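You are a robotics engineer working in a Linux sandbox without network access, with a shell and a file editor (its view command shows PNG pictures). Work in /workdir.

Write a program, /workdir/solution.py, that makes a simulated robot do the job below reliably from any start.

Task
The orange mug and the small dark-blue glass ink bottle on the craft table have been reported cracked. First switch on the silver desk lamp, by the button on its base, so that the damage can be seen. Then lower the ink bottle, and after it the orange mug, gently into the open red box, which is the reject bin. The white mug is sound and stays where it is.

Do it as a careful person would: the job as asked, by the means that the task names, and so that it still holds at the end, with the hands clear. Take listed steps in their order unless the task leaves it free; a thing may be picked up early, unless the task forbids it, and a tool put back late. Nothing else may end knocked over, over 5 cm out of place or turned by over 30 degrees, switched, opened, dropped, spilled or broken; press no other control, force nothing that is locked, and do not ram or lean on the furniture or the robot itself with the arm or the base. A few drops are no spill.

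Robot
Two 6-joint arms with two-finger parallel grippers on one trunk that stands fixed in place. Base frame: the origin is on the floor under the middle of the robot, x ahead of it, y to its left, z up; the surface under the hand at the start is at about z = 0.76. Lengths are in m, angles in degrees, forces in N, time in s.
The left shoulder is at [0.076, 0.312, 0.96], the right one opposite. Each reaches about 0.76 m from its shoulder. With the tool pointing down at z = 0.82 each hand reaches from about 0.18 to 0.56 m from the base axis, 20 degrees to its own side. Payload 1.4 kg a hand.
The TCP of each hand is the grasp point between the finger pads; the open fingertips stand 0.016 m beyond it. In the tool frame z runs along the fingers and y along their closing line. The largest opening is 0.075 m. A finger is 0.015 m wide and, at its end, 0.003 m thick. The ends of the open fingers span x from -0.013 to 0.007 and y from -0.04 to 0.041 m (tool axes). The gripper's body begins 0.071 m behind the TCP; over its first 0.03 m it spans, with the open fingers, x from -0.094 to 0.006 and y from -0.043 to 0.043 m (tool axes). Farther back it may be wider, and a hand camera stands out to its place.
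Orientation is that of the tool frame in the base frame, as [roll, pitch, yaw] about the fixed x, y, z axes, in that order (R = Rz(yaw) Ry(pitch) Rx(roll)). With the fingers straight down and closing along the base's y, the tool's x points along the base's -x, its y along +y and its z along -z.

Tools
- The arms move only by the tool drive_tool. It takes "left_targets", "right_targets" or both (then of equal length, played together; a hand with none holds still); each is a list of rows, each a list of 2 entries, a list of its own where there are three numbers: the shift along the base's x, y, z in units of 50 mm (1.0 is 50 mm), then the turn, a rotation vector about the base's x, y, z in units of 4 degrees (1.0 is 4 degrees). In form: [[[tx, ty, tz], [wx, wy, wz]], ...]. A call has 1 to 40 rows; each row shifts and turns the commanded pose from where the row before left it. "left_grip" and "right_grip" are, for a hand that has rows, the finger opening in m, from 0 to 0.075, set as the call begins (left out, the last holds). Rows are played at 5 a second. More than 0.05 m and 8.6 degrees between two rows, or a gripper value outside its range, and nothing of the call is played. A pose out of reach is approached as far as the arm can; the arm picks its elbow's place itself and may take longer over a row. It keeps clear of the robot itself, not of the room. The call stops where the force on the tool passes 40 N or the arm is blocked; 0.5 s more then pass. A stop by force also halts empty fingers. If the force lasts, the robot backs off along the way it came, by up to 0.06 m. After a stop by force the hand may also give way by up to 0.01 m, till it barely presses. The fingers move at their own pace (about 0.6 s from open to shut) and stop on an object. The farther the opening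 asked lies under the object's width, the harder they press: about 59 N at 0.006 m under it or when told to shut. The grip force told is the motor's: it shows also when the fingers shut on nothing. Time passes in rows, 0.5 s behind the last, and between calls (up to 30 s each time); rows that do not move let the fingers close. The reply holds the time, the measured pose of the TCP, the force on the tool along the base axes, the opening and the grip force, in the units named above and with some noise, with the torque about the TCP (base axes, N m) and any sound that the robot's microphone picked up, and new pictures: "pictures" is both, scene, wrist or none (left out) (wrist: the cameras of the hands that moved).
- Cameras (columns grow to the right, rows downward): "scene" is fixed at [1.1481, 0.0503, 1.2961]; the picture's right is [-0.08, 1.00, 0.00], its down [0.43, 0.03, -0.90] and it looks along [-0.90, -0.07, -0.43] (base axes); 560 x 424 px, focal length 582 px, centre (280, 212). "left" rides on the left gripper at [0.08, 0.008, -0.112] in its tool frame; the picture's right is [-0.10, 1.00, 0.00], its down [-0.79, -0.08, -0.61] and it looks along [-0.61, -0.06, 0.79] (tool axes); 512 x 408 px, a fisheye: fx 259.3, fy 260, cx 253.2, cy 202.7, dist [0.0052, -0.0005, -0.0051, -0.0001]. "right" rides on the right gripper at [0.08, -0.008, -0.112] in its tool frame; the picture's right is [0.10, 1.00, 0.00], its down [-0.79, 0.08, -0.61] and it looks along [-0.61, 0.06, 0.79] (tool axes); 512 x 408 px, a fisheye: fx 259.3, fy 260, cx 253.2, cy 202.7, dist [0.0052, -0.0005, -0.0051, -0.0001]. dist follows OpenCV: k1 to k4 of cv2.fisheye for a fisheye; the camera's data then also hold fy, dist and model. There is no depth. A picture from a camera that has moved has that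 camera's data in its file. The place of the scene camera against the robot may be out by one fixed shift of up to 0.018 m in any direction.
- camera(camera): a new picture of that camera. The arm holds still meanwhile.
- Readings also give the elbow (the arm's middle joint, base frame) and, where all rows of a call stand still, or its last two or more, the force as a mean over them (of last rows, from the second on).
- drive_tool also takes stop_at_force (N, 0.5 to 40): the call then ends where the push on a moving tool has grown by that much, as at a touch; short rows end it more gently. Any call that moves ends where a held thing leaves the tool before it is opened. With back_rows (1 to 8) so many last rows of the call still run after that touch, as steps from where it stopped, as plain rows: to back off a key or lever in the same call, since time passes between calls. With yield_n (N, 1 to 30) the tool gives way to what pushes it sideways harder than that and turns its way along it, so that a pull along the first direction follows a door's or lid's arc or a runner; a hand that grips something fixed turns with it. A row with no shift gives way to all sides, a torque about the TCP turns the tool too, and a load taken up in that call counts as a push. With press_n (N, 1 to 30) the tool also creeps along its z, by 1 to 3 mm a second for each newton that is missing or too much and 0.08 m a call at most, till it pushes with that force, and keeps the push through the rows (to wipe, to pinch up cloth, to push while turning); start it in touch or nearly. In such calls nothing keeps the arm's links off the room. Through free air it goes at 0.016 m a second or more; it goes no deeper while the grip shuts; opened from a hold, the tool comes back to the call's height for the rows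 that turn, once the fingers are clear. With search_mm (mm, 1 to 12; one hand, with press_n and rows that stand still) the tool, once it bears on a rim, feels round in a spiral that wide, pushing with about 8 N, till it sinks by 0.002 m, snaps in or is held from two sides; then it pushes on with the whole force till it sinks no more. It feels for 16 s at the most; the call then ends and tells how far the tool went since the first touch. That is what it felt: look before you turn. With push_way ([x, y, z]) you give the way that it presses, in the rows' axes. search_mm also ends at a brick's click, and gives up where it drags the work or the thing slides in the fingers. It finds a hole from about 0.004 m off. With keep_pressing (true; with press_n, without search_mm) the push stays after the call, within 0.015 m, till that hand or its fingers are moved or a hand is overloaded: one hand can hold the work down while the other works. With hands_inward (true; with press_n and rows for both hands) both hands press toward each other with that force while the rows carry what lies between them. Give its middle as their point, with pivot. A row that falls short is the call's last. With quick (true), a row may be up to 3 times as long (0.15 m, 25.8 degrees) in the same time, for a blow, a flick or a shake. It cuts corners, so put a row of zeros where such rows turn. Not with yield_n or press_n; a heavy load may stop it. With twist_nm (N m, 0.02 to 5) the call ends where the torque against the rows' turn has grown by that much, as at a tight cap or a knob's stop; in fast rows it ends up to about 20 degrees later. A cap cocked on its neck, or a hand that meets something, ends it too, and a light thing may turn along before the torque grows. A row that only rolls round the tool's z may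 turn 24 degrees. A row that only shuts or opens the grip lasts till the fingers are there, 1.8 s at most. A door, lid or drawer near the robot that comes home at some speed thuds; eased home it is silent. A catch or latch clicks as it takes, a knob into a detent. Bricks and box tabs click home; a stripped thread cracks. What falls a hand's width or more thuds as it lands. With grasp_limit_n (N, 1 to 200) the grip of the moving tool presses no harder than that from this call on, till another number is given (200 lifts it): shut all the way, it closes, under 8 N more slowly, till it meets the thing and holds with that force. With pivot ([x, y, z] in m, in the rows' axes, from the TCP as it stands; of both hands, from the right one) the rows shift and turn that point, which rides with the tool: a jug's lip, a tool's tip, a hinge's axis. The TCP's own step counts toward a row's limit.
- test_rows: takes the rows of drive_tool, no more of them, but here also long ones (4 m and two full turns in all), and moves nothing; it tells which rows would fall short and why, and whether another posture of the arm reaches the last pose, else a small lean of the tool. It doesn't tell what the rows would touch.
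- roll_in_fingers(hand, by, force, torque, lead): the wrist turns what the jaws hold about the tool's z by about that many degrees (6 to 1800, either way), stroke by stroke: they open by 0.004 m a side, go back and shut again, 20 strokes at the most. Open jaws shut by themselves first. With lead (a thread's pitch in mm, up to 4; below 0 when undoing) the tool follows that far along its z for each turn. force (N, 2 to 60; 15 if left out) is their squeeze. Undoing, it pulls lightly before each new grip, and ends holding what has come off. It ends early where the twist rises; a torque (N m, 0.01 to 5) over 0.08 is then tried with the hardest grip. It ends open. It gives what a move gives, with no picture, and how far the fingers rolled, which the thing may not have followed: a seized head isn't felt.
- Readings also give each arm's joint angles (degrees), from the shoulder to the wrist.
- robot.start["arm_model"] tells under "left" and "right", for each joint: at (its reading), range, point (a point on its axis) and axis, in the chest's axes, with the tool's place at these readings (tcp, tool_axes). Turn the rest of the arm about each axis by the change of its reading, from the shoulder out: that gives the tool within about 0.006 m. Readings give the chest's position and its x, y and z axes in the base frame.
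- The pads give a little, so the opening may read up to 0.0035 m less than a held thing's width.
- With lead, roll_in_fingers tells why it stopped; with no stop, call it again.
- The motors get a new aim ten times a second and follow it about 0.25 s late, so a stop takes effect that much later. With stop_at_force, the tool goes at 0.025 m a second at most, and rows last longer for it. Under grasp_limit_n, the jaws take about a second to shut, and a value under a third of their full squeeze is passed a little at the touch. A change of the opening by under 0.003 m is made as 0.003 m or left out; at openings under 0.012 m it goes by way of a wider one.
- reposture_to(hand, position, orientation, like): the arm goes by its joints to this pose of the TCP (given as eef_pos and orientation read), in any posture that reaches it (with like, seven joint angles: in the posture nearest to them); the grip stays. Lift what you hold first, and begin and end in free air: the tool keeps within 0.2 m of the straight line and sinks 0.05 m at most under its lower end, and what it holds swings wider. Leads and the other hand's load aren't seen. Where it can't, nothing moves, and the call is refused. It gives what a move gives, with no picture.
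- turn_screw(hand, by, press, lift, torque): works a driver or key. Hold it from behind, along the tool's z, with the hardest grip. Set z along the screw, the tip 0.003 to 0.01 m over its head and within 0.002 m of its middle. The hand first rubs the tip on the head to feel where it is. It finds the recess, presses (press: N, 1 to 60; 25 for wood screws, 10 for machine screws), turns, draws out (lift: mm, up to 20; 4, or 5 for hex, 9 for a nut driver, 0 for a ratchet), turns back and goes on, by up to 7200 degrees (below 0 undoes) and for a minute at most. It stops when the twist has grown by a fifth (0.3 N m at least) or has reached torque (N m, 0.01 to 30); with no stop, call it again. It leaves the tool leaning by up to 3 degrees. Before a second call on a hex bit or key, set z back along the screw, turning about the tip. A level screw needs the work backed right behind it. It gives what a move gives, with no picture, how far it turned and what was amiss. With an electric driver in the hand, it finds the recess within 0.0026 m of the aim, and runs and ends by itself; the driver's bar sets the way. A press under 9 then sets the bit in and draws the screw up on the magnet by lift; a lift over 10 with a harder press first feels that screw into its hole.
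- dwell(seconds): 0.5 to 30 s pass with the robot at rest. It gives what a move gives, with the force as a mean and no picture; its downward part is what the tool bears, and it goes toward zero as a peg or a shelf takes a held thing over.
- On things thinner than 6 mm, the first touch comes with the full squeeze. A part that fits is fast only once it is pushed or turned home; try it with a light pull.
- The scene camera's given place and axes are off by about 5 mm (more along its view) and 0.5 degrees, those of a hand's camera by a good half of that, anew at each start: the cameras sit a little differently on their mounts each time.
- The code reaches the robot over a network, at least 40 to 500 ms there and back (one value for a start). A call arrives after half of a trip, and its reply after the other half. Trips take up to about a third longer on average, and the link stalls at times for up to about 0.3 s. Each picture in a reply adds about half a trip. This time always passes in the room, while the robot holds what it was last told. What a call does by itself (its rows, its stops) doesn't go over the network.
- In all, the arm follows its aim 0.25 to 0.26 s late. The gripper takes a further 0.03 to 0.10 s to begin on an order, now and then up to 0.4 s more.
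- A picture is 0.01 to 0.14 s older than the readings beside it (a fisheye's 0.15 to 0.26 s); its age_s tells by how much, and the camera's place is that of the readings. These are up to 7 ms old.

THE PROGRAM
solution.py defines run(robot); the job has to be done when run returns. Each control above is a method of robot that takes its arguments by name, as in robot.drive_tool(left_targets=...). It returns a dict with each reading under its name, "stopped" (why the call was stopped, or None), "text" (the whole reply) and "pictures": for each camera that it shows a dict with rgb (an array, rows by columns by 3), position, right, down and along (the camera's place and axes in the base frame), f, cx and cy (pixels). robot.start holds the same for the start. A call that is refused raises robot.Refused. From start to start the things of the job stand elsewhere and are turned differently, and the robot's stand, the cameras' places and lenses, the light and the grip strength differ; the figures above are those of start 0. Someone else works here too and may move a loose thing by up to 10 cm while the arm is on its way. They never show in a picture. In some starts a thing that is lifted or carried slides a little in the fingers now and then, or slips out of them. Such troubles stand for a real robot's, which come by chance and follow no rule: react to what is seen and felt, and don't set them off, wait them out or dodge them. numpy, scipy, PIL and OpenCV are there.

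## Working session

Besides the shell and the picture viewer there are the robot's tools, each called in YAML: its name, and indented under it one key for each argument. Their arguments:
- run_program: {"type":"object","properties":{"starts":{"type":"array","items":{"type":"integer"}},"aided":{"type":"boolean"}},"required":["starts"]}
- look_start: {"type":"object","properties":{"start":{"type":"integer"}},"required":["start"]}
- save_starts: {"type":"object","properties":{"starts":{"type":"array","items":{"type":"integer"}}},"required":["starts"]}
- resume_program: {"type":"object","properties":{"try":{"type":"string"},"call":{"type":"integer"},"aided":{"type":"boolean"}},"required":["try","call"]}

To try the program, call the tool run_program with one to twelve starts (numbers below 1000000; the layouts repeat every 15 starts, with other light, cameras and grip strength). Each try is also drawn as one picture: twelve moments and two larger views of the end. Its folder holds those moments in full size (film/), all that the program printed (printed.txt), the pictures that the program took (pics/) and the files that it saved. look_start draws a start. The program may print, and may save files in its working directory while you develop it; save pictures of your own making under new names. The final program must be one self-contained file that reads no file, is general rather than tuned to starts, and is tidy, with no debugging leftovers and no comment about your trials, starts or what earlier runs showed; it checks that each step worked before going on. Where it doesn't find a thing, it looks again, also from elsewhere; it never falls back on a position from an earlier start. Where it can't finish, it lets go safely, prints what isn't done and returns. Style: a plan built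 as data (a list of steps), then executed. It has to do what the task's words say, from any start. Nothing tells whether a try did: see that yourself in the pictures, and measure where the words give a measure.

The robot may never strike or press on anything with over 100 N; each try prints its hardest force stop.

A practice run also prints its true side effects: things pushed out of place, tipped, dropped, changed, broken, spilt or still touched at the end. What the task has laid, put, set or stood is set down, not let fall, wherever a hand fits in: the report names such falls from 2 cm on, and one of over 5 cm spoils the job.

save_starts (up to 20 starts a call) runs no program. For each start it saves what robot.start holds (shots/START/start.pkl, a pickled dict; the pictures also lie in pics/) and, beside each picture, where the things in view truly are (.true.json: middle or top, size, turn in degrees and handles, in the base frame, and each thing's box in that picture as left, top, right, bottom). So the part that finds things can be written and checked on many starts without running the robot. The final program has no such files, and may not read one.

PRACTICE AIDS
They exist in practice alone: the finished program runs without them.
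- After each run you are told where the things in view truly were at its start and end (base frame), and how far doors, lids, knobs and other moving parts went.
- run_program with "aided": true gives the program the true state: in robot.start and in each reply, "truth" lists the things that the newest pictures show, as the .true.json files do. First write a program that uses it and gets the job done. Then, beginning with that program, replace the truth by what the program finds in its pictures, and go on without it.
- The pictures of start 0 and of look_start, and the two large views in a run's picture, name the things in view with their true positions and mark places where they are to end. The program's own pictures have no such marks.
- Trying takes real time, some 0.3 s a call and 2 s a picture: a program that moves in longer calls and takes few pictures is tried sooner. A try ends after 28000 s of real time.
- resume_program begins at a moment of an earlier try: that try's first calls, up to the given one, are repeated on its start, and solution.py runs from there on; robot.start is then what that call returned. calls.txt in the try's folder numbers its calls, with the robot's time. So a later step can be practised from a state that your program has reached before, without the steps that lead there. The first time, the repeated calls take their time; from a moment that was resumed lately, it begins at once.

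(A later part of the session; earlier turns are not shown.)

View /workdir/dev/g.png

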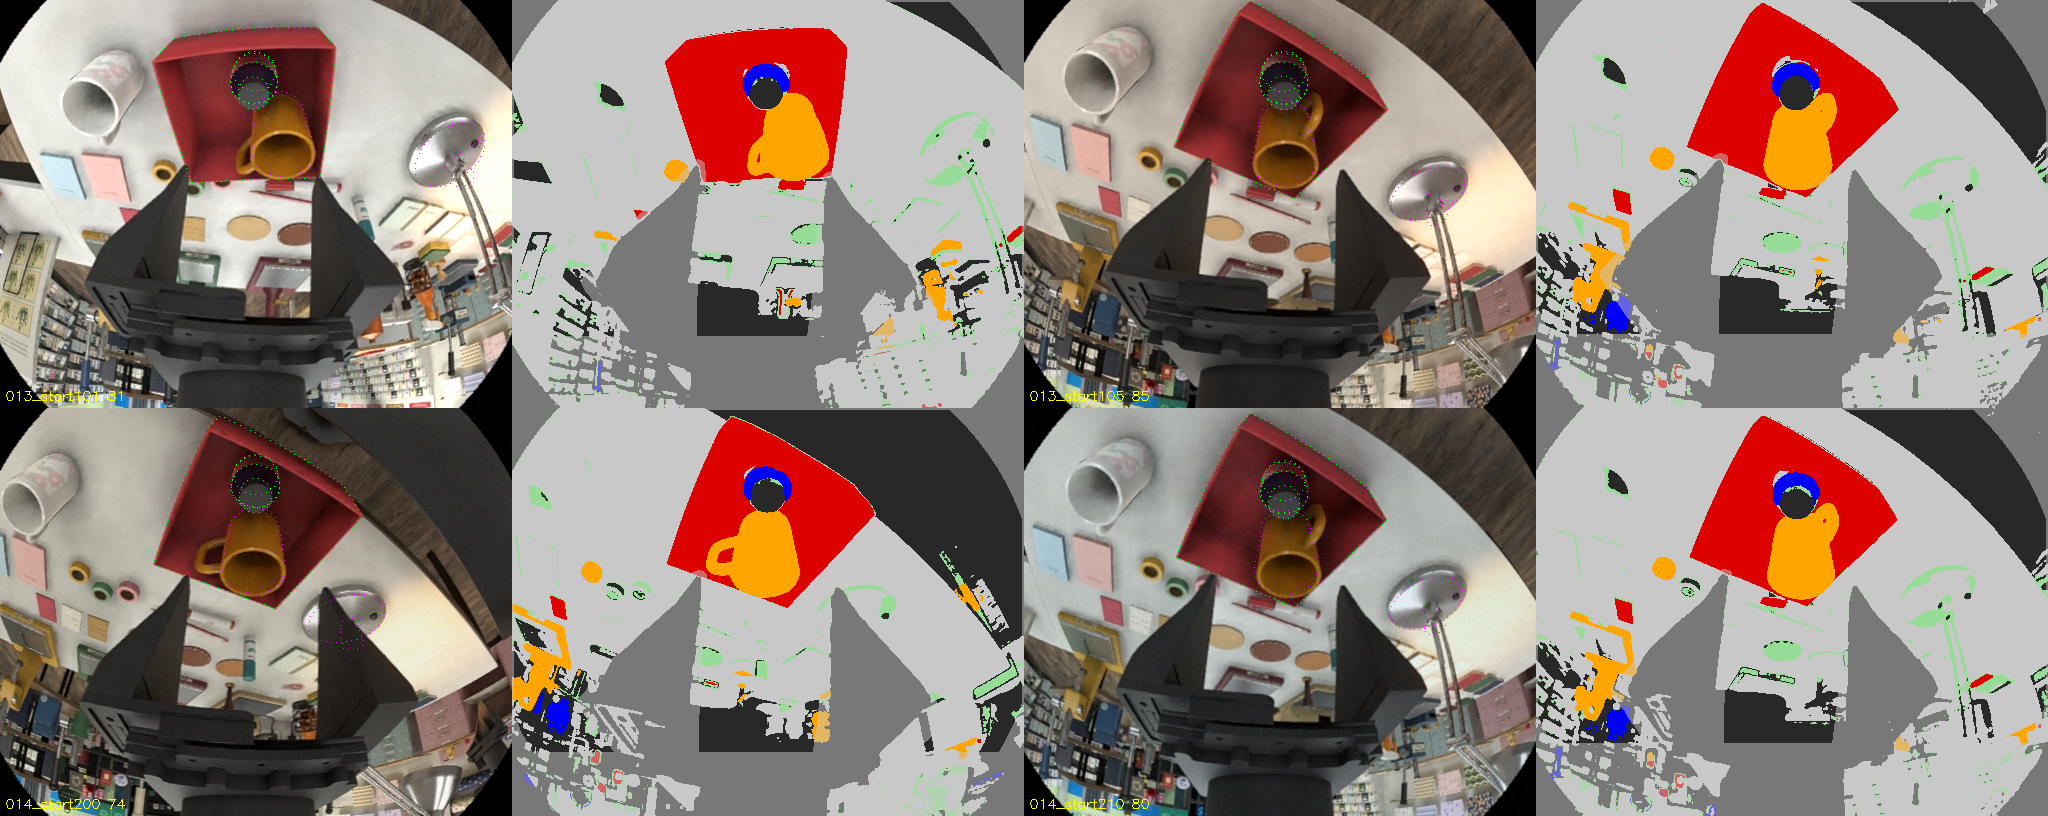

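```bash
cd /workdir; wc -l src/*.py; cat src/a_geometry.py src/b_view.py
```

```text
  143 src/a_geometry.py
  221 src/b_view.py
  193 src/c_arm.py
  293 src/d_scene.py
  200 src/e_plan.py
  349 src/f_job.py
   71 src/z_debug.py
 1470 total
"""Switch the desk lamp on, then lower the ink bottle and the orange mug into the red box.

The left hand presses the lamp's button and the right hand carries. Things are found by fitting
their shapes to the hand cameras' pictures; the same fit tells how far each hand truly is from its
readings. Poses are chosen for reach and clearance, and each step is checked before the next.
Lengths are in metres, angles in radians.
"""
from collections import namedtuple
from functools import partial

import cv2
import numpy as np
from scipy.ndimage import gaussian_filter1d, map_coordinates
from scipy.spatial.transform import Rotation

DEG = np.pi / 180
UP = np.array([0.0, 0.0, 1.0])
TABLE = 0.76
OPEN = 0.075

BOX_HALF, BOX_HEIGHT, BOX_WALL = 0.085, 0.08, 0.004
MUG_RADIUS, MUG_HEIGHT = 0.035, 0.09
BOTTLE_RADIUS, BOTTLE_HEIGHT = 0.0255, 0.07
BUTTON = np.array([0.056, 0.0, 0.025])  # middle of its top; the lamp's x points to the button
FINGERTIP = np.array([0.004, 0.0, 0.016])  # the corner that leads when the tool leans


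class Trouble(Exception):
    """A step cannot be carried on as begun."""


# ---------------------------------------------------------------- geometry

class Pose(namedtuple("Pose", "axes origin")):
    """A rigid pose, or an array of them."""

    def __matmul__(self, other):
        return Pose(self.axes @ other.axes, self.point(other.origin))

    def point(self, local):
        return (self.axes @ np.asarray(local, float)[..., None])[..., 0] + self.origin

    def points(self, local):
        return local @ np.swapaxes(self.axes, -1, -2) + self.origin[..., None, :]

    def inverse(self):
        back = np.swapaxes(self.axes, -1, -2)
        return Pose(back, -(back @ self.origin[..., None])[..., 0])

    def shifted(self, shift):
        return Pose(self.axes, self.origin + shift)

    def moved(self, step):
        """Turned about its origin by step[:3] and shifted by step[3:]."""
        return Pose(turn(step[:3]) @ self.axes, self.origin + step[3:])

    def step_to(self, other):
        angle = Rotation.from_matrix(other.axes @ self.axes.T).as_rotvec()
        return np.r_[angle, other.origin - self.origin]

    def pick(self, index):
        return Pose(self.axes[index], self.origin[index])


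def stack(poses):
    return Pose(*map(np.array, zip(*poses)))


def extent(step):
    """The length of a step, with its turn counted a third of a metre out."""
    return max(np.linalg.norm(step[3:]), np.linalg.norm(step[:3]) / 3)


def turn(vector):
    return Rotation.from_rotvec(vector).as_matrix()


def yawed(angle):
    return turn(np.multiply.outer(angle, UP))


def unit(vectors):
    return vectors / (np.linalg.norm(vectors, axis=-1, keepdims=True) + 1e-12)


def wrapped(angle):
    return (angle + np.pi) % (2 * np.pi) - np.pi


def bearing(vector):
    return np.arctan2(vector[..., 1], vector[..., 0])


def tool_axes(heading, lean):
    """Fingers down, leaning toward the heading, with a level closing line."""
    return yawed(heading) @ turn(np.multiply.outer(lean, [0, -1, 0])) @ np.diag([-1.0, 1.0, -1.0])


def grid(*ranges):
    return np.stack(np.meshgrid(*ranges, indexing="ij"), -1).reshape(-1, len(ranges))


def lathe(*rings, sides=32):
    """Points on level circles, each given as (radius, height)."""
    a = np.arange(sides) * 2 * np.pi / sides
    return np.vstack([np.c_[r * np.cos(a), r * np.sin(a), np.full(sides, z)] for r, z in rings])


def rod(start, end, radius):
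    ball = radius * lathe((0.5, -0.87), (0.87, -0.5), (1, 0), (0.87, 0.5), (0.5, 0.87), sides=12)
    return np.vstack([ball + start, ball + end])


def finger(side, gap, levels, across=2):
    """Points round a finger's cross-sections at the given tool z."""
    far = np.interp(levels, [-0.055, -0.04, -0.02, 0.016], [-0.096, -0.064, -0.04, -0.008])
    thick = np.interp(levels, [-0.06, -0.03, 0.0, 0.016], [0.027, 0.015, 0.0055, 0.0023])
    face = gap / 2 + 0.0005
    return np.vstack([grid(np.linspace(x, 0.0068, across), [side * face, side * (face + t)], [z])
                      for x, t, z in zip(far, thick, levels)])


# Each thing is a stack of convex parts, lowest first, with the colour class that marks them.
SHAPES = {
    "box": [("red", grid([-BOX_HALF, BOX_HALF], [-BOX_HALF, BOX_HALF], [0, BOX_HEIGHT]))],
    "mug": [("orange", lathe((0.0305, 0), (0.0333, 0.003), (MUG_RADIUS, 0.089), (0.034, MUG_HEIGHT)))],
    "bottle": [("dark", lathe((0.023, 0), (BOTTLE_RADIUS, 0.002), (BOTTLE_RADIUS, 0.008))),
               (None, lathe((BOTTLE_RADIUS, 0.008), (BOTTLE_RADIUS, 0.04))),
               ("dark", lathe((BOTTLE_RADIUS, 0.04), (BOTTLE_RADIUS, 0.042), (0.0135, 0.055))),
               ("dark", lathe((0.0155, 0.055), (0.0155, BOTTLE_HEIGHT)))],
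    "lamp": [("metal", lathe((0.0775, 0.018), sides=64)),
             ("spot", lathe((0.0075, -0.0065), (0.0075, 0)) + BUTTON),
             (None, lathe((0.017, 0.025), (0.02, 0.07)))],
}
HANDLE = np.array([[0.035, 0, 0.025], [0.0575, 0, 0.025], [0.067, 0, 0.036],
                   [0.067, 0, 0.064], [0.0575, 0, 0.075], [0.035, 0, 0.075]])
COVERS = dict(SHAPES, mug=SHAPES["mug"] + [(None, rod(a, b, 0.0055)) for a, b in zip(HANDLE, HANDLE[1:])])
HEIGHTS = {"box": BOX_HEIGHT, "mug": MUG_HEIGHT, "bottle": BOTTLE_HEIGHT, "lamp": 0.04}

# The pose of a thing that lies on its side, over the spot below its middle; a handle rests on the table.
LYING = {name: Pose(turn([0, 90 * DEG, 0]) @ yawed(65 * DEG), np.array([-HEIGHTS[name] / 2, 0, radius]))
         for name, radius in (("bottle", BOTTLE_RADIUS), ("mug", 0.034))}
STANDING = Pose(np.eye(3), np.zeros(3))


# ---------------------------------------------------------------- one picture

Fit = namedtuple("Fit", "state spread met tried")


def disc(radius):
    return cv2.getStructuringElement(cv2.MORPH_ELLIPSE, (2 * radius + 1, 2 * radius + 1))


def sample(image, pixels):
    return map_coordinates(image, [pixels[..., 1], pixels[..., 0]], order=1)


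def blobs(mask):
    """Middle, area and bounding size of a mask's patches, largest first."""
    _, _, stats, middles = cv2.connectedComponentsWithStats(mask.astype(np.uint8))
    order = np.argsort(-stats[1:, 4]) + 1
    return [(middles[k], stats[k, 4], stats[k, 2:4]) for k in order if stats[k, 4] >= 10]


def camera_pose(picture):
    axes = np.array([picture["right"], picture["down"], picture["along"]], float).T
    return Pose(Rotation.from_matrix(axes).as_matrix(), np.array(picture["position"], float))


class View:
    """A hand camera's picture. All points and poses here are in the camera's frame."""

    def __init__(self, picture, tool, gap):
        self.focal = np.array([picture["f"], picture.get("fy", picture["f"])])
        self.centre = np.array([picture["cx"], picture["cy"]])
        self.bend = np.r_[np.asarray(picture["dist"])[::-1], 1.0]
        self.rgb = np.asarray(picture["rgb"], np.float32)
        self.size = self.rgb.shape[:2]
        self.blind = self.hand_mask(tool, gap)
        self.classify(camera_pose(picture).inverse())

    def project(self, points):
        off = np.hypot(points[..., 0], points[..., 1]) + 1e-9
        angle = np.arctan2(off, points[..., 2])
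        scale = angle * np.polyval(self.bend, np.minimum(angle, 1.5) ** 2) / off
        return self.centre + self.focal * points[..., :2] * scale[..., None]

    def ray(self, pixel):
        flat = (pixel - self.centre) / self.focal
        angle = bent = np.linalg.norm(flat)
        for _ in range(4):
            angle = bent / np.polyval(self.bend, angle ** 2)
        return np.r_[np.sin(angle) * unit(flat), np.cos(angle)]

    def hand_mask(self, tool, gap):
        """The pixels taken up by the hand or lying outside the lens's circle."""
        parts = [(None, finger(side, gap, levels)) for side in (-1, 1)
                 for levels in ([0.016, 0.0], [0.0, -0.03], [-0.03, -0.07])]
        blind = self.cover(parts, tool, 5)
        v, u = np.indices(self.size)
        blind |= v > self.project(tool.point([-0.09, 0, -0.04]))[1]
        blind |= np.hypot(u - self.centre[0], v - self.centre[1]) > 1.05 * self.focal[0]
        blind[:2] = blind[:, :2] = blind[:, -2:] = True
        return blind

    def classify(self, base):
        """Sort the pixels by colour, with the table top as the white."""
        spots = self.project(base.points(grid(np.arange(0.2, 0.7, 0.01), np.arange(-0.5, 0.4, 0.01), [TABLE])))
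        spots = spots[sample((~self.blind).astype(np.float32), spots) > 0.99].astype(int)
        colours = self.rgb[spots[:, 1], spots[:, 0]] if len(spots) > 30 else self.rgb[~self.blind]
        level = colours.min(axis=1)
        colours = colours[level >= 0.6 * np.percentile(level, 90)]
        warmth = colours[:, 0] / (colours[:, 2] + 1)
        white = np.median(colours[warmth <= np.percentile(warmth, 60)], axis=0)
        self.colour = cv2.GaussianBlur(self.rgb, (0, 0), 0.7) / white.astype(np.float32)
        self.grey = self.colour.mean(axis=2)
        log = np.log(self.colour + 0.03)
        redness, yellowness = log[..., 0] - log[..., 1], log[..., 1] - log[..., 2]
        red = (redness > 0.6) & (yellowness < 0.45 * redness) & (yellowness > -0.25)
        orange = (yellowness > 0.55) & (redness > 0.15) & (redness < 1.1 * yellowness) & ~red
        depth, apart = (cv2.distanceTransform(m.astype(np.uint8), cv2.DIST_L2, 3) for m in (orange, ~orange))
        orange |= (yellowness > 0.2) & (redness > 0.13) & ~red & (apart < 4 + 0.5 * depth.max())  # its sheen
        blue = (self.grey < 0.45) & (yellowness < -0.25)
        dark = blue | (self.grey < 0.45) & (np.abs(redness) < 0.35) & (yellowness < 0.3)
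        around = cv2.morphologyEx(self.grey, cv2.MORPH_CLOSE, np.ones((33, 33), np.uint8))
        self.dip = np.where(red | orange, 1, self.grey / (around + 0.001))
        masks = {"red": red, "orange": orange, "dark": dark, "blue": blue, "spot": self.dip < 0.6}
        self.masks = {name: mask.astype(np.float32) for name, mask in masks.items()}

    def outline(self, points):
        """Evenly spaced points along the visible outline of a convex part."""
        ahead = unit(points.mean(axis=0))
        depth = points @ ahead
        if depth.min() < 0.005 or ahead[2] < -0.1:
            return np.zeros((0, 3))
        across = unit(np.cross(ahead, [0.01, 1.0, 0.0]))
        flat = points @ np.c_[across, np.cross(ahead, across)] / depth[:, None]
        corners = cv2.convexHull(flat.astype(np.float32), returnPoints=False)[:, 0]
        ring = points[np.r_[corners, corners[0]]]
        run = np.r_[0, np.cumsum(np.linalg.norm(np.diff(unit(ring), axis=0), axis=1))]
        marks = np.linspace(0, run[-1], max(12, int(run[-1] * self.focal[0] / 2.5)), endpoint=False)
        return np.column_stack([np.interp(marks, run, ring[:, k]) for k in range(3)])

    def paint(self, parts, pose):
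        """A picture of the parts' numbers (from 1), and each part's outline."""
        numbers = np.zeros(self.size, np.uint8)
        outlines = [self.outline(pose.points(points)) for _, points in parts]
        from_below = pose.inverse().origin[2] < 0.02
        for k in range(len(parts))[::-1 if from_below else 1]:
            if len(outlines[k]):
                corners = np.round(self.project(outlines[k]) * 16).astype(np.int32)
                cv2.fillPoly(numbers, [corners], k + 1, shift=4)
        return numbers, outlines

    def framed(self, parts, pose):
        """The share of a shape's points that lie within the picture."""
        pixels = self.project(pose.points(np.vstack([points for _, points in parts])))
        return np.mean(np.all((pixels > 0) & (pixels < self.size[::-1]), axis=1))

    def cover(self, parts, pose, margin=3):
        return cv2.dilate(self.paint(parts, pose)[0], disc(margin)) > 0

    def ring_support(self, rings, hidden):
        """How well the picture's edges run along each closed ring of points (up to 1)."""
        pixels = self.project(rings)
        tangents = unit(np.roll(pixels, -1, -2) - np.roll(pixels, 1, -2))
        down, right = (sample(g, pixels) for g in np.gradient(cv2.GaussianBlur(self.grey, (0, 0), 1.0)))
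        across = np.abs(right * tangents[..., 1] - down * tangents[..., 0])
        along = np.abs(right * tangents[..., 0] + down * tangents[..., 1])
        clear = sample((~hidden).astype(np.float32), pixels)
        support = (np.tanh(across / 0.03) - np.tanh(along / 0.03)) * clear
        return support.sum(axis=-1) / np.maximum(clear.sum(axis=-1), 0.7 * clear.shape[-1])

    def match(self, parts, pose, hidden, reach):
        """Slide a shape over the picture: how well it fits at best (up to 1), the pixel shift
        there, and the share of it that is in sight."""
        colour = next(c for c, _ in parts[::-1] if c)
        numbers = self.paint(parts, pose)[0]
        marked = np.array([False] + [c == colour for c, _ in parts])[numbers]
        area = np.count_nonzero(numbers)
        if area < 20:
            return 0.0, np.zeros(2), 0.0
        near = cv2.dilate(numbers, disc(int(np.clip(0.12 * area ** 0.5, 3, 10))))
        x, y, w, h = cv2.boundingRect(near)
        inner = marked[y:y + h, x:x + w].astype(np.float32)
        outer = (near[y:y + h, x:x + w] > 0) - inner

        def overlap(image, template):
            window = np.pad(image, reach)[y:y + h + 2 * reach, x:x + w + 2 * reach]
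            return cv2.matchTemplate(window, template, cv2.TM_CCORR)

        known = (~hidden).astype(np.float32)
        found = self.masks[colour] * known
        in_sight = overlap(known, inner)
        score = overlap(found, inner) / (np.maximum(in_sight, 0.4 * inner.sum()) + overlap(found, outer) + 1)
        row, column = np.unravel_index(score.argmax(), score.shape)
        return score[row, column], np.array([column, row], float) - reach, in_sight[row, column] / (inner.sum() + 1)

    def edges(self, parts, pose, hidden, reach):
        """Pair outline points (in the thing's frame) with the picture's edges beside them.
        Gives points, edge pixels and edge normals, and how many points were tried."""
        numbers, outlines = self.paint(parts, pose)
        numbers = np.pad(numbers, 1)
        colours = np.array([None] + [c for c, _ in parts])
        offsets = np.arange(-reach - 2.5, reach + 2.6, 0.5)
        pairs, tried = [np.zeros((0, 7))], 0

        def number_at(pixels):
            u, v = np.clip(np.round(pixels).astype(int) + 1, 0, np.array(self.size[::-1]) + 1).T
            return numbers[v, u]

        for k, ((colour, _), ring) in enumerate(zip(parts, outlines)):
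            if colour is None or not len(ring):
                continue
            pixels = self.project(ring)
            normals = unit(np.roll(pixels, -1, 0) - np.roll(pixels, 1, 0))[:, ::-1] * [1, -1]
            normals *= np.sign(np.sum(normals * (pixels - pixels.mean(axis=0))))
            keep = (number_at(pixels - 1.5 * normals) == k + 1) & (colours[number_at(pixels + 2.5 * normals)] != colour)
            lines = pixels[:, None] + offsets[:, None] * normals[:, None]
            clear = sample((~hidden).astype(np.float32), lines) > 0.99
            keep &= clear[:, len(offsets) // 2]
            tried += np.count_nonzero(keep)
            profile = np.stack([sample(self.colour[..., c], lines) for c in range(3)], -1)
            slope = np.linalg.norm(profile[:, 6:-4] - profile[:, 4:-6], axis=-1)
            worth = slope * (clear[:, :-10] & clear[:, 10:]) * np.exp(-0.5 * (offsets[5:-5] / reach) ** 2)
            if colour in self.masks:
                inside = sample(self.masks[colour], lines)
                grey = profile.mean(axis=-1)
                brighter = (grey[:, 10:] > 1.4 * grey[:, :-10] + 0.04) & (colour in ("dark", "spot"))
                worth *= inside[:, 1:-9] * np.maximum(1 - inside[:, 10:], brighter)
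            worth[:, 1:-1] *= (slope[:, 1:-1] >= slope[:, :-2]) & (slope[:, 1:-1] >= slope[:, 2:])
            best = worth[:, 1:-1].argmax(axis=1) + 1
            rows = np.arange(len(ring))
            before, peak, after = (slope[rows, best + d] for d in (-1, 0, 1))
            along = offsets[5:-5][best] + 0.25 * (after - before) / np.maximum(2 * peak - before - after, 1e-6)
            keep &= worth[rows, best] > 0.025
            pairs.append(np.c_[pose.inverse().points(ring), pixels + along[:, None] * normals, normals][keep])
        pairs = np.vstack(pairs)
        return pairs[:, :3], pairs[:, 3:5], pairs[:, 5:], tried

    def fit(self, prior, spread, poses_of, shapes, reaches, guess=None):
        """Refine a state and its covariance so that the shapes, placed by poses_of(state), lie on
        the picture's edges. Each shape is (parts, hidden pixels). Also gives, for each outline,
        the share that was met and how many points were tried."""
        state, information = prior if guess is None else guess, np.linalg.inv(spread)
        for reach in reaches:
            pairs = [self.edges(parts, pose, hidden, reach) for (parts, hidden), pose in zip(shapes, poses_of(state))]

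            def misses(x):
                return np.concatenate([np.sum((self.project(pose.points(points)) - pixels) * normals, axis=1)
                                       for (points, pixels, normals, _), pose in zip(pairs, poses_of(x))])

            counts = [len(points) for points, *_ in pairs]
            trust = np.repeat([min(1.0, 30 / max(n, 1)) for n in counts], counts)
            for _ in range(2):
                miss = misses(state)
                slopes = np.column_stack([(misses(state + 1e-5 * e) - miss) / 1e-5 for e in np.eye(len(state))])
                weights = trust / (1 + (3 * miss / reach) ** 2)
                normal = information + slopes.T @ (weights[:, None] * slopes)
                state = state - np.linalg.solve(normal, slopes.T @ (weights * miss) + information @ (state - prior))
        close = np.split(np.abs(misses(state)) < 2, np.cumsum(counts)[:-1])
        tried = np.maximum([pair[3] for pair in pairs], 10)
        return Fit(state, np.linalg.inv(normal), [np.count_nonzero(c) for c in close] / tried, tried)
```

```bash
cd /workdir; cat src/d_scene.py
```

```text
# ---------------------------------------------------------------- what stands where

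SEED_COLOURS = {"box": "red", "mug": "orange", "bottle": "blue"}
TURNS = {"box": np.arange(-40, 50, 10) * DEG, "mug": [0.0], "bottle": [0.0]}
LYING_TURNS = {"mug": np.arange(-90, 90, 15) * DEG, "bottle": np.arange(-180, 180, 15) * DEG}
ALL_ROUND = np.arange(0, 360, 4) * DEG
FARTHEST_MOVE = 0.16
BOX_OPENING = [(None, grid([-0.08, 0.08], [-0.08, 0.08], [BOX_HEIGHT]))]
FLOOR = TABLE + BOX_WALL


def on_level(view, camera, pixel, level):
    """Where a pixel's ray meets a level plane within the arms' range, else None."""
    ray = camera.axes @ view.ray(pixel)
    if ray[2] < -0.15:
        point = camera.origin + ray * (level - camera.origin[2]) / ray[2]
        if 0.15 < point[0] < 0.8 and abs(point[1]) < 0.65:
            return point
    return None


class Scene:
    """A Kalman filter over both hands' errors and each thing's place. A place is x, y, yaw and
    whether the thing lies on its side (0 or 1, which the filter leaves as it is)."""

    SLOTS = {"left": slice(0, 6), "right": slice(6, 12), "box": slice(12, 16),
             "mug": slice(16, 20), "bottle": slice(20, 24), "lamp": slice(24, 28)}

    def __init__(self):
        self.state = np.zeros(28)
        self.spread = np.diag(([3 * DEG] * 3 + [0.006] * 3) * 2 + [0.05, 0.05, 0.3, 0.1] * 4) ** 2
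        self.known = set()
        self.may_lie = set()
        self.last_look = {}
        self.handle_votes = np.zeros(len(ALL_ROUND))

    def place(self, name):
        return self.state[self.SLOTS[name]]

    def in_box(self, name, place=None):
        if name == "box" or "box" not in self.known or (place is None and name not in self.known):
            return False
        place = self.place(name) if place is None else place
        return np.abs(self.pose("box").inverse().point([place[0], place[1], 0])[:2]).max() < BOX_HALF

    def lies(self, name, place=None):
        return bool((self.place(name) if place is None else place)[3] > 0.5)

    def posture(self, name, place=None):
        return LYING[name] if self.lies(name, place) else STANDING

    def spot(self, name, place=None):
        """The level frame on the surface below a thing."""
        x, y, yaw, _ = place = self.place(name) if place is None else place
        return Pose(yawed(yaw), np.array([x, y, FLOOR if self.in_box(name, place) else TABLE]))

    def pose(self, name, place=None):
        return self.spot(name, place) @ self.posture(name, place)

    def middle(self, name, place=None):
        return self.pose(name, place).point(UP * HEIGHTS[name] / 2)

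    def restart(self, name, place, doubt=0.05):
        """Take a thing to be newly put at about this place."""
        slot = self.SLOTS[name]
        self.state[slot] = place
        self.spread[slot, :] = self.spread[:, slot] = 0
        self.spread[slot, slot] = np.diag([doubt, doubt, 0.3, 0.1]) ** 2
        self.known.add(name)
        if name == "mug":
            self.handle_votes = 0.01 * np.cos(ALL_ROUND - place[2])

    def put(self, name, spot, doubt=0.05):
        self.restart(name, np.r_[spot.origin[:2], bearing(spot.axes[:, 0]), self.lies(name)], doubt)

    def move_box(self, place):
        """Take the box to have been moved here with all that is in it."""
        move = self.pose("box", place) @ self.pose("box").inverse()
        for name in [name for name in self.known if self.in_box(name)]:
            self.put(name, move @ self.spot(name))
        self.restart("box", place)

    def loosen(self, name, doubts):
        self.spread[self.SLOTS[name], self.SLOTS[name]] += np.diag(doubts) ** 2

    def hidden(self, view, camera, name, places, blind):
        """The pixels in which other things may cover this one."""
        hidden, into = blind.copy(), camera.inverse()
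        away = {n: np.linalg.norm(self.middle(n, p) - camera.origin) for n, p in places.items()}
        for other, place in places.items():
            pose = into @ self.pose(other, place)
            if other == "box" and self.in_box(name, places[name]):
                hidden |= view.cover(SHAPES["box"], pose) & ~view.cover(BOX_OPENING, pose, 0)
            elif other != "lamp" and (away[other] < away[name] or (name == "box" and self.in_box(other, place))):
                hidden |= view.cover(COVERS[other], pose)
        return hidden

    def slide(self, view, camera, name, place, hidden, reach):
        """The best match near a place: its score, its place and the share in sight."""
        into = camera.inverse()
        score, shift, sight = view.match(SHAPES[name], into @ self.pose(name, place), hidden, reach)
        middle = self.middle(name, place)
        point = on_level(view, camera, view.project(into.point(middle)) + shift, middle[2])
        if point is None:
            return 0.0, place, sight
        place = np.r_[point[:2], place[2:]]
        if name != "box":  # a small thing that is cut by the picture's edge fits in too many ways
            sight *= view.framed(SHAPES[name], into @ self.pose(name, place)) ** 3
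        return score, place, sight

    def search(self, view, camera, name, place, hidden_at, reach):
        """Like slide, but over all turns too; the given turn is kept unless another fits better."""
        _, place, _ = self.slide(view, camera, name, place, hidden_at(place), reach)
        hidden = hidden_at(place)
        turns, reach = (LYING_TURNS[name], reach) if self.lies(name, place) else (TURNS[name], 10)
        tries = [self.slide(view, camera, name, place + [0, 0, extra, 0], hidden, reach) for extra in turns]
        return tries[np.argmax([t[0] + 0.01 * (extra == 0) for t, extra in zip(tries, turns)])]

    def support(self, view, camera, name, place, hidden):
        """How many more outline points meet an edge than miss one, once a thing is fitted near a place."""
        into = camera.inverse()
        fit = view.fit(place, np.diag([0.01, 0.01, 0.2, 0.1]) ** 2, lambda x: [into @ self.pose(name, x)],
                       [(SHAPES[name], hidden)], [6, 3, 2])
        return (2 * fit.met[0] - 1) * fit.tried[0]

    def find(self, view, camera, name, hidden_at):
        """How well and where the picture shows a thing, first trying where it was."""
        matches = []
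        if name in self.known:
            score, place, sight = self.search(view, camera, name, self.place(name).copy(), hidden_at, 30)
            if score > 0.55 and sight > (0.25 if name == "box" else 0.45):
                matches.append((score, place, 1.15))
                if score > 0.7 and name not in self.may_lie:
                    return score, place
        for pixel, _, _ in blobs(view.masks[SEED_COLOURS[name]] * ~view.blind)[:5]:
            point = on_level(view, camera, pixel, TABLE + HEIGHTS[name] / 2)
            if point is not None and self.may_be_at(name, point):
                for lies in range(1 + (name in self.may_lie)):
                    seed = np.r_[point[:2], self.place(name)[2], lies]
                    score, place, sight = self.search(view, camera, name, seed, hidden_at, 40)
                    if score > 0.6 and sight > 0.6:
                        matches.append((score, place, 1 - 0.05 * lies))
        if len(matches) > 1:
            matches.sort(key=lambda m: -m[2] * (10 + self.support(view, camera, name, m[1], hidden_at(m[1]))))
        return matches[0][:2] if matches else (0.0, None)

    def may_be_at(self, name, point):
        return name not in self.known or np.linalg.norm(point[:2] - self.place(name)[:2]) < FARTHEST_MOVE

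    def find_handle(self, view, camera, hidden):
        """Turn the mug to where the pictures so far show its handle best."""
        into, place = camera.inverse(), self.place("mug")
        line = np.vstack([np.linspace(a, b, 4, endpoint=False) for a, b in zip(HANDLE, HANDLE[1:])])
        lines = self.posture("mug").points(line) @ yawed(-ALL_ROUND) + self.spot("mug").origin
        pixels = view.project(into.points(lines))
        clear = sample((~(hidden | view.cover(SHAPES["mug"], into @ self.pose("mug"), 2))).astype(np.float32), pixels)
        votes = np.mean((sample(view.masks["orange"], pixels) - 0.4) * clear, axis=1)
        self.handle_votes = 0.85 * self.handle_votes + gaussian_filter1d(votes, 1, mode="wrap")
        if self.lies("mug"):
            ends = place[2] + np.array([0, np.pi])
            place[2] = ends[np.interp(ends, ALL_ROUND, self.handle_votes, period=2 * np.pi).argmax()]
        else:
            place[2] = ALL_ROUND[self.handle_votes.argmax()]

    def button_like(self, view, camera, hidden, darkness):
        """The places of round dark spots that have the button's size."""
        for pixel, area, size in blobs((view.dip < darkness) & ~hidden):
            button = on_level(view, camera, pixel, TABLE + BUTTON[2] - 0.003)
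            if button is not None and area > 0.6 * size.prod() and size.max() < 1.8 * size.min():
                radius = 0.0075 * view.focal[0] / np.linalg.norm(button - camera.origin)
                if 0.55 < area / (np.pi * radius ** 2) < 1.8 and self.may_be_at("lamp", button):
                    yield button

    def find_lamp(self, view, camera, hidden):
        """Look for the button where it was, or else for one with the edge of the base round it."""
        for darkness in (0.52, 0.42, 0.64) if "lamp" in self.known else ():
            for button in self.button_like(view, camera, hidden, darkness):
                shift = (button - self.pose("lamp").point(BUTTON))[:2]
                if np.linalg.norm(shift) < 0.012:
                    return 1.0, self.place("lamp") + np.r_[shift, 0, 0]
        rings = (SHAPES["lamp"][0][1] - BUTTON + 0.003 * UP) @ yawed(-ALL_ROUND)
        scales = np.arange(0.88, 1.13, 0.03)[:, None, None, None]
        best, place = 0.0, None
        for darkness in (0.42, 0.52):
            for button in self.button_like(view, camera, hidden, darkness):
                around = (rings + scales * (button - camera.origin)) @ camera.axes
                support = view.ring_support(around, hidden).max(axis=0)
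                if support.max() > best:
                    best, yaw = support.max(), ALL_ROUND[support.argmax()]
                    place = np.r_[(button - yawed(yaw) @ BUTTON)[:2], yaw, 0]
        return best + 0.22, place

    def has_moved(self, view, camera_at, name, place):
        """Whether a thing shows farther from its old place than the doubts about both allow."""
        def pixel(state):
            return view.project(camera_at(state).inverse().point(self.middle(name, state[self.SLOTS[name]])))

        expected = pixel(self.state)
        slopes = np.column_stack([(pixel(self.state + 1e-5 * e) - expected) / 1e-5 for e in np.eye(28)])
        off = view.project(camera_at(self.state).inverse().point(self.middle(name, place))) - expected
        return off @ np.linalg.solve(slopes @ self.spread @ slopes.T + 4 * np.eye(2), off) > 14

    def follow_hold(self, view, arm):
        """Measure how the held thing sits in the fingers; true if it was seen."""
        parts, drops = SHAPES[arm.held], np.arange(0, 0.04, 0.012)
        poses = [arm.mount.inverse() @ arm.hold.shifted(-drop * UP @ arm.pose.axes) for drop in drops]
        matches = [view.match(parts, pose, view.blind, 30) for pose in poses]
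        best = np.argmax([match[0] for match in matches] - 2 * drops)
        pose, (score, shift, _) = poses[best], matches[best]
        if score < 0.3:
            return False
        middle = pose.point(UP * HEIGHTS[arm.held] / 2)
        guess = np.r_[0, 0, 0, view.ray(view.project(middle) + shift) * np.linalg.norm(middle) - middle]
        centred = Pose(pose.axes, middle)

        def posed(step):
            return [centred.moved(step) @ centred.inverse() @ pose]

        step, _, (met,), _ = view.fit(np.zeros(6), np.diag([0.15] * 3 + [0.01] * 3) ** 2, posed,
                                   [(parts, view.blind)], [14, 10, 6, 4, 2.5], guess)
        if met > 0.4:
            arm.hold = arm.mount @ posed(step)[0]
        return met > 0.4

    def look(self, arm, follow=True):
        """Take a picture with a hand's camera and update from it. Gives the names of what it showed."""
        view, reading = arm.view()
        way = np.linalg.norm(reading.origin - self.last_look.get(arm.side, reading.origin))
        self.last_look[arm.side] = reading.origin
        self.loosen(arm.side, [(0.15 + 2 * way) * DEG] * 3 + [0.001 + 0.02 * way] * 3)
        for name in SHAPES:
            self.loosen(name, [0.0007, 0.0007, 0.01, 0])

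        def camera_at(state):
            return reading.moved(state[self.SLOTS[arm.side]]) @ arm.mount

        seen, blind = set(), view.blind
        if arm.held:
            if follow and self.follow_hold(view, arm):
                seen.add(arm.held)
            blind = blind | view.cover(COVERS[arm.held], arm.mount.inverse() @ arm.hold, 5)

        camera = camera_at(self.state)
        found, sure = {}, set()

        def hidden_for(name, place):
            places = {n: self.place(n) for n in self.known} | found | {name: place}
            return self.hidden(view, camera, name, places, blind)

        for name in SHAPES:
            if name != arm.held and (name != "lamp" or arm.side == "left"):
                if name == "lamp":
                    hidden = hidden_for(name, self.place(name)) if name in self.known else blind
                    score, place = self.find_lamp(view, camera, hidden)
                else:
                    score, place = self.find(view, camera, name, partial(hidden_for, name))
                if score > 0.55:
                    found[name] = place
                if score > 0.7 and name == "box" and name in self.known and self.has_moved(view, camera_at, name, place):
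                    self.move_box(place)
                if score > 0.85:
                    sure.add(name)
        hidden = {name: hidden_for(name, place) for name, place in found.items()}
        before = self.state, self.spread, self.known
        while found:
            self.state, self.spread, self.known = (item.copy() for item in before)
            for name, place in found.items():
                place[2] = self.place(name)[2] + wrapped(place[2] - self.place(name)[2])
                if (name not in self.known or np.abs(place[2:] - self.place(name)[2:]).max() > 12 * DEG
                        or self.has_moved(view, camera_at, name, place)):
                    self.restart(name, place)
            guess = self.state.copy()
            for name, place in found.items():
                guess[self.SLOTS[name]] = place

            def posed(state):
                into = camera_at(state).inverse()
                return [into @ self.pose(name, state[self.SLOTS[name]]) for name in found]

            self.state, self.spread, met, _ = view.fit(self.state, self.spread, posed,
                                                       [(SHAPES[n], hidden[n]) for n in found], [7, 5, 3, 2], guess)
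            met = np.add(met, [0.3 * (name in sure) for name in found])
            if min(met) > 0.4:
                break
            del found[list(found)[np.argmin(met)]]
        else:
            self.state, self.spread, self.known = before
        arm.error = self.state[self.SLOTS[arm.side]].copy()
        if "mug" in found:
            self.find_handle(view, camera_at(self.state), hidden["mug"])
        return seen | set(found)
```

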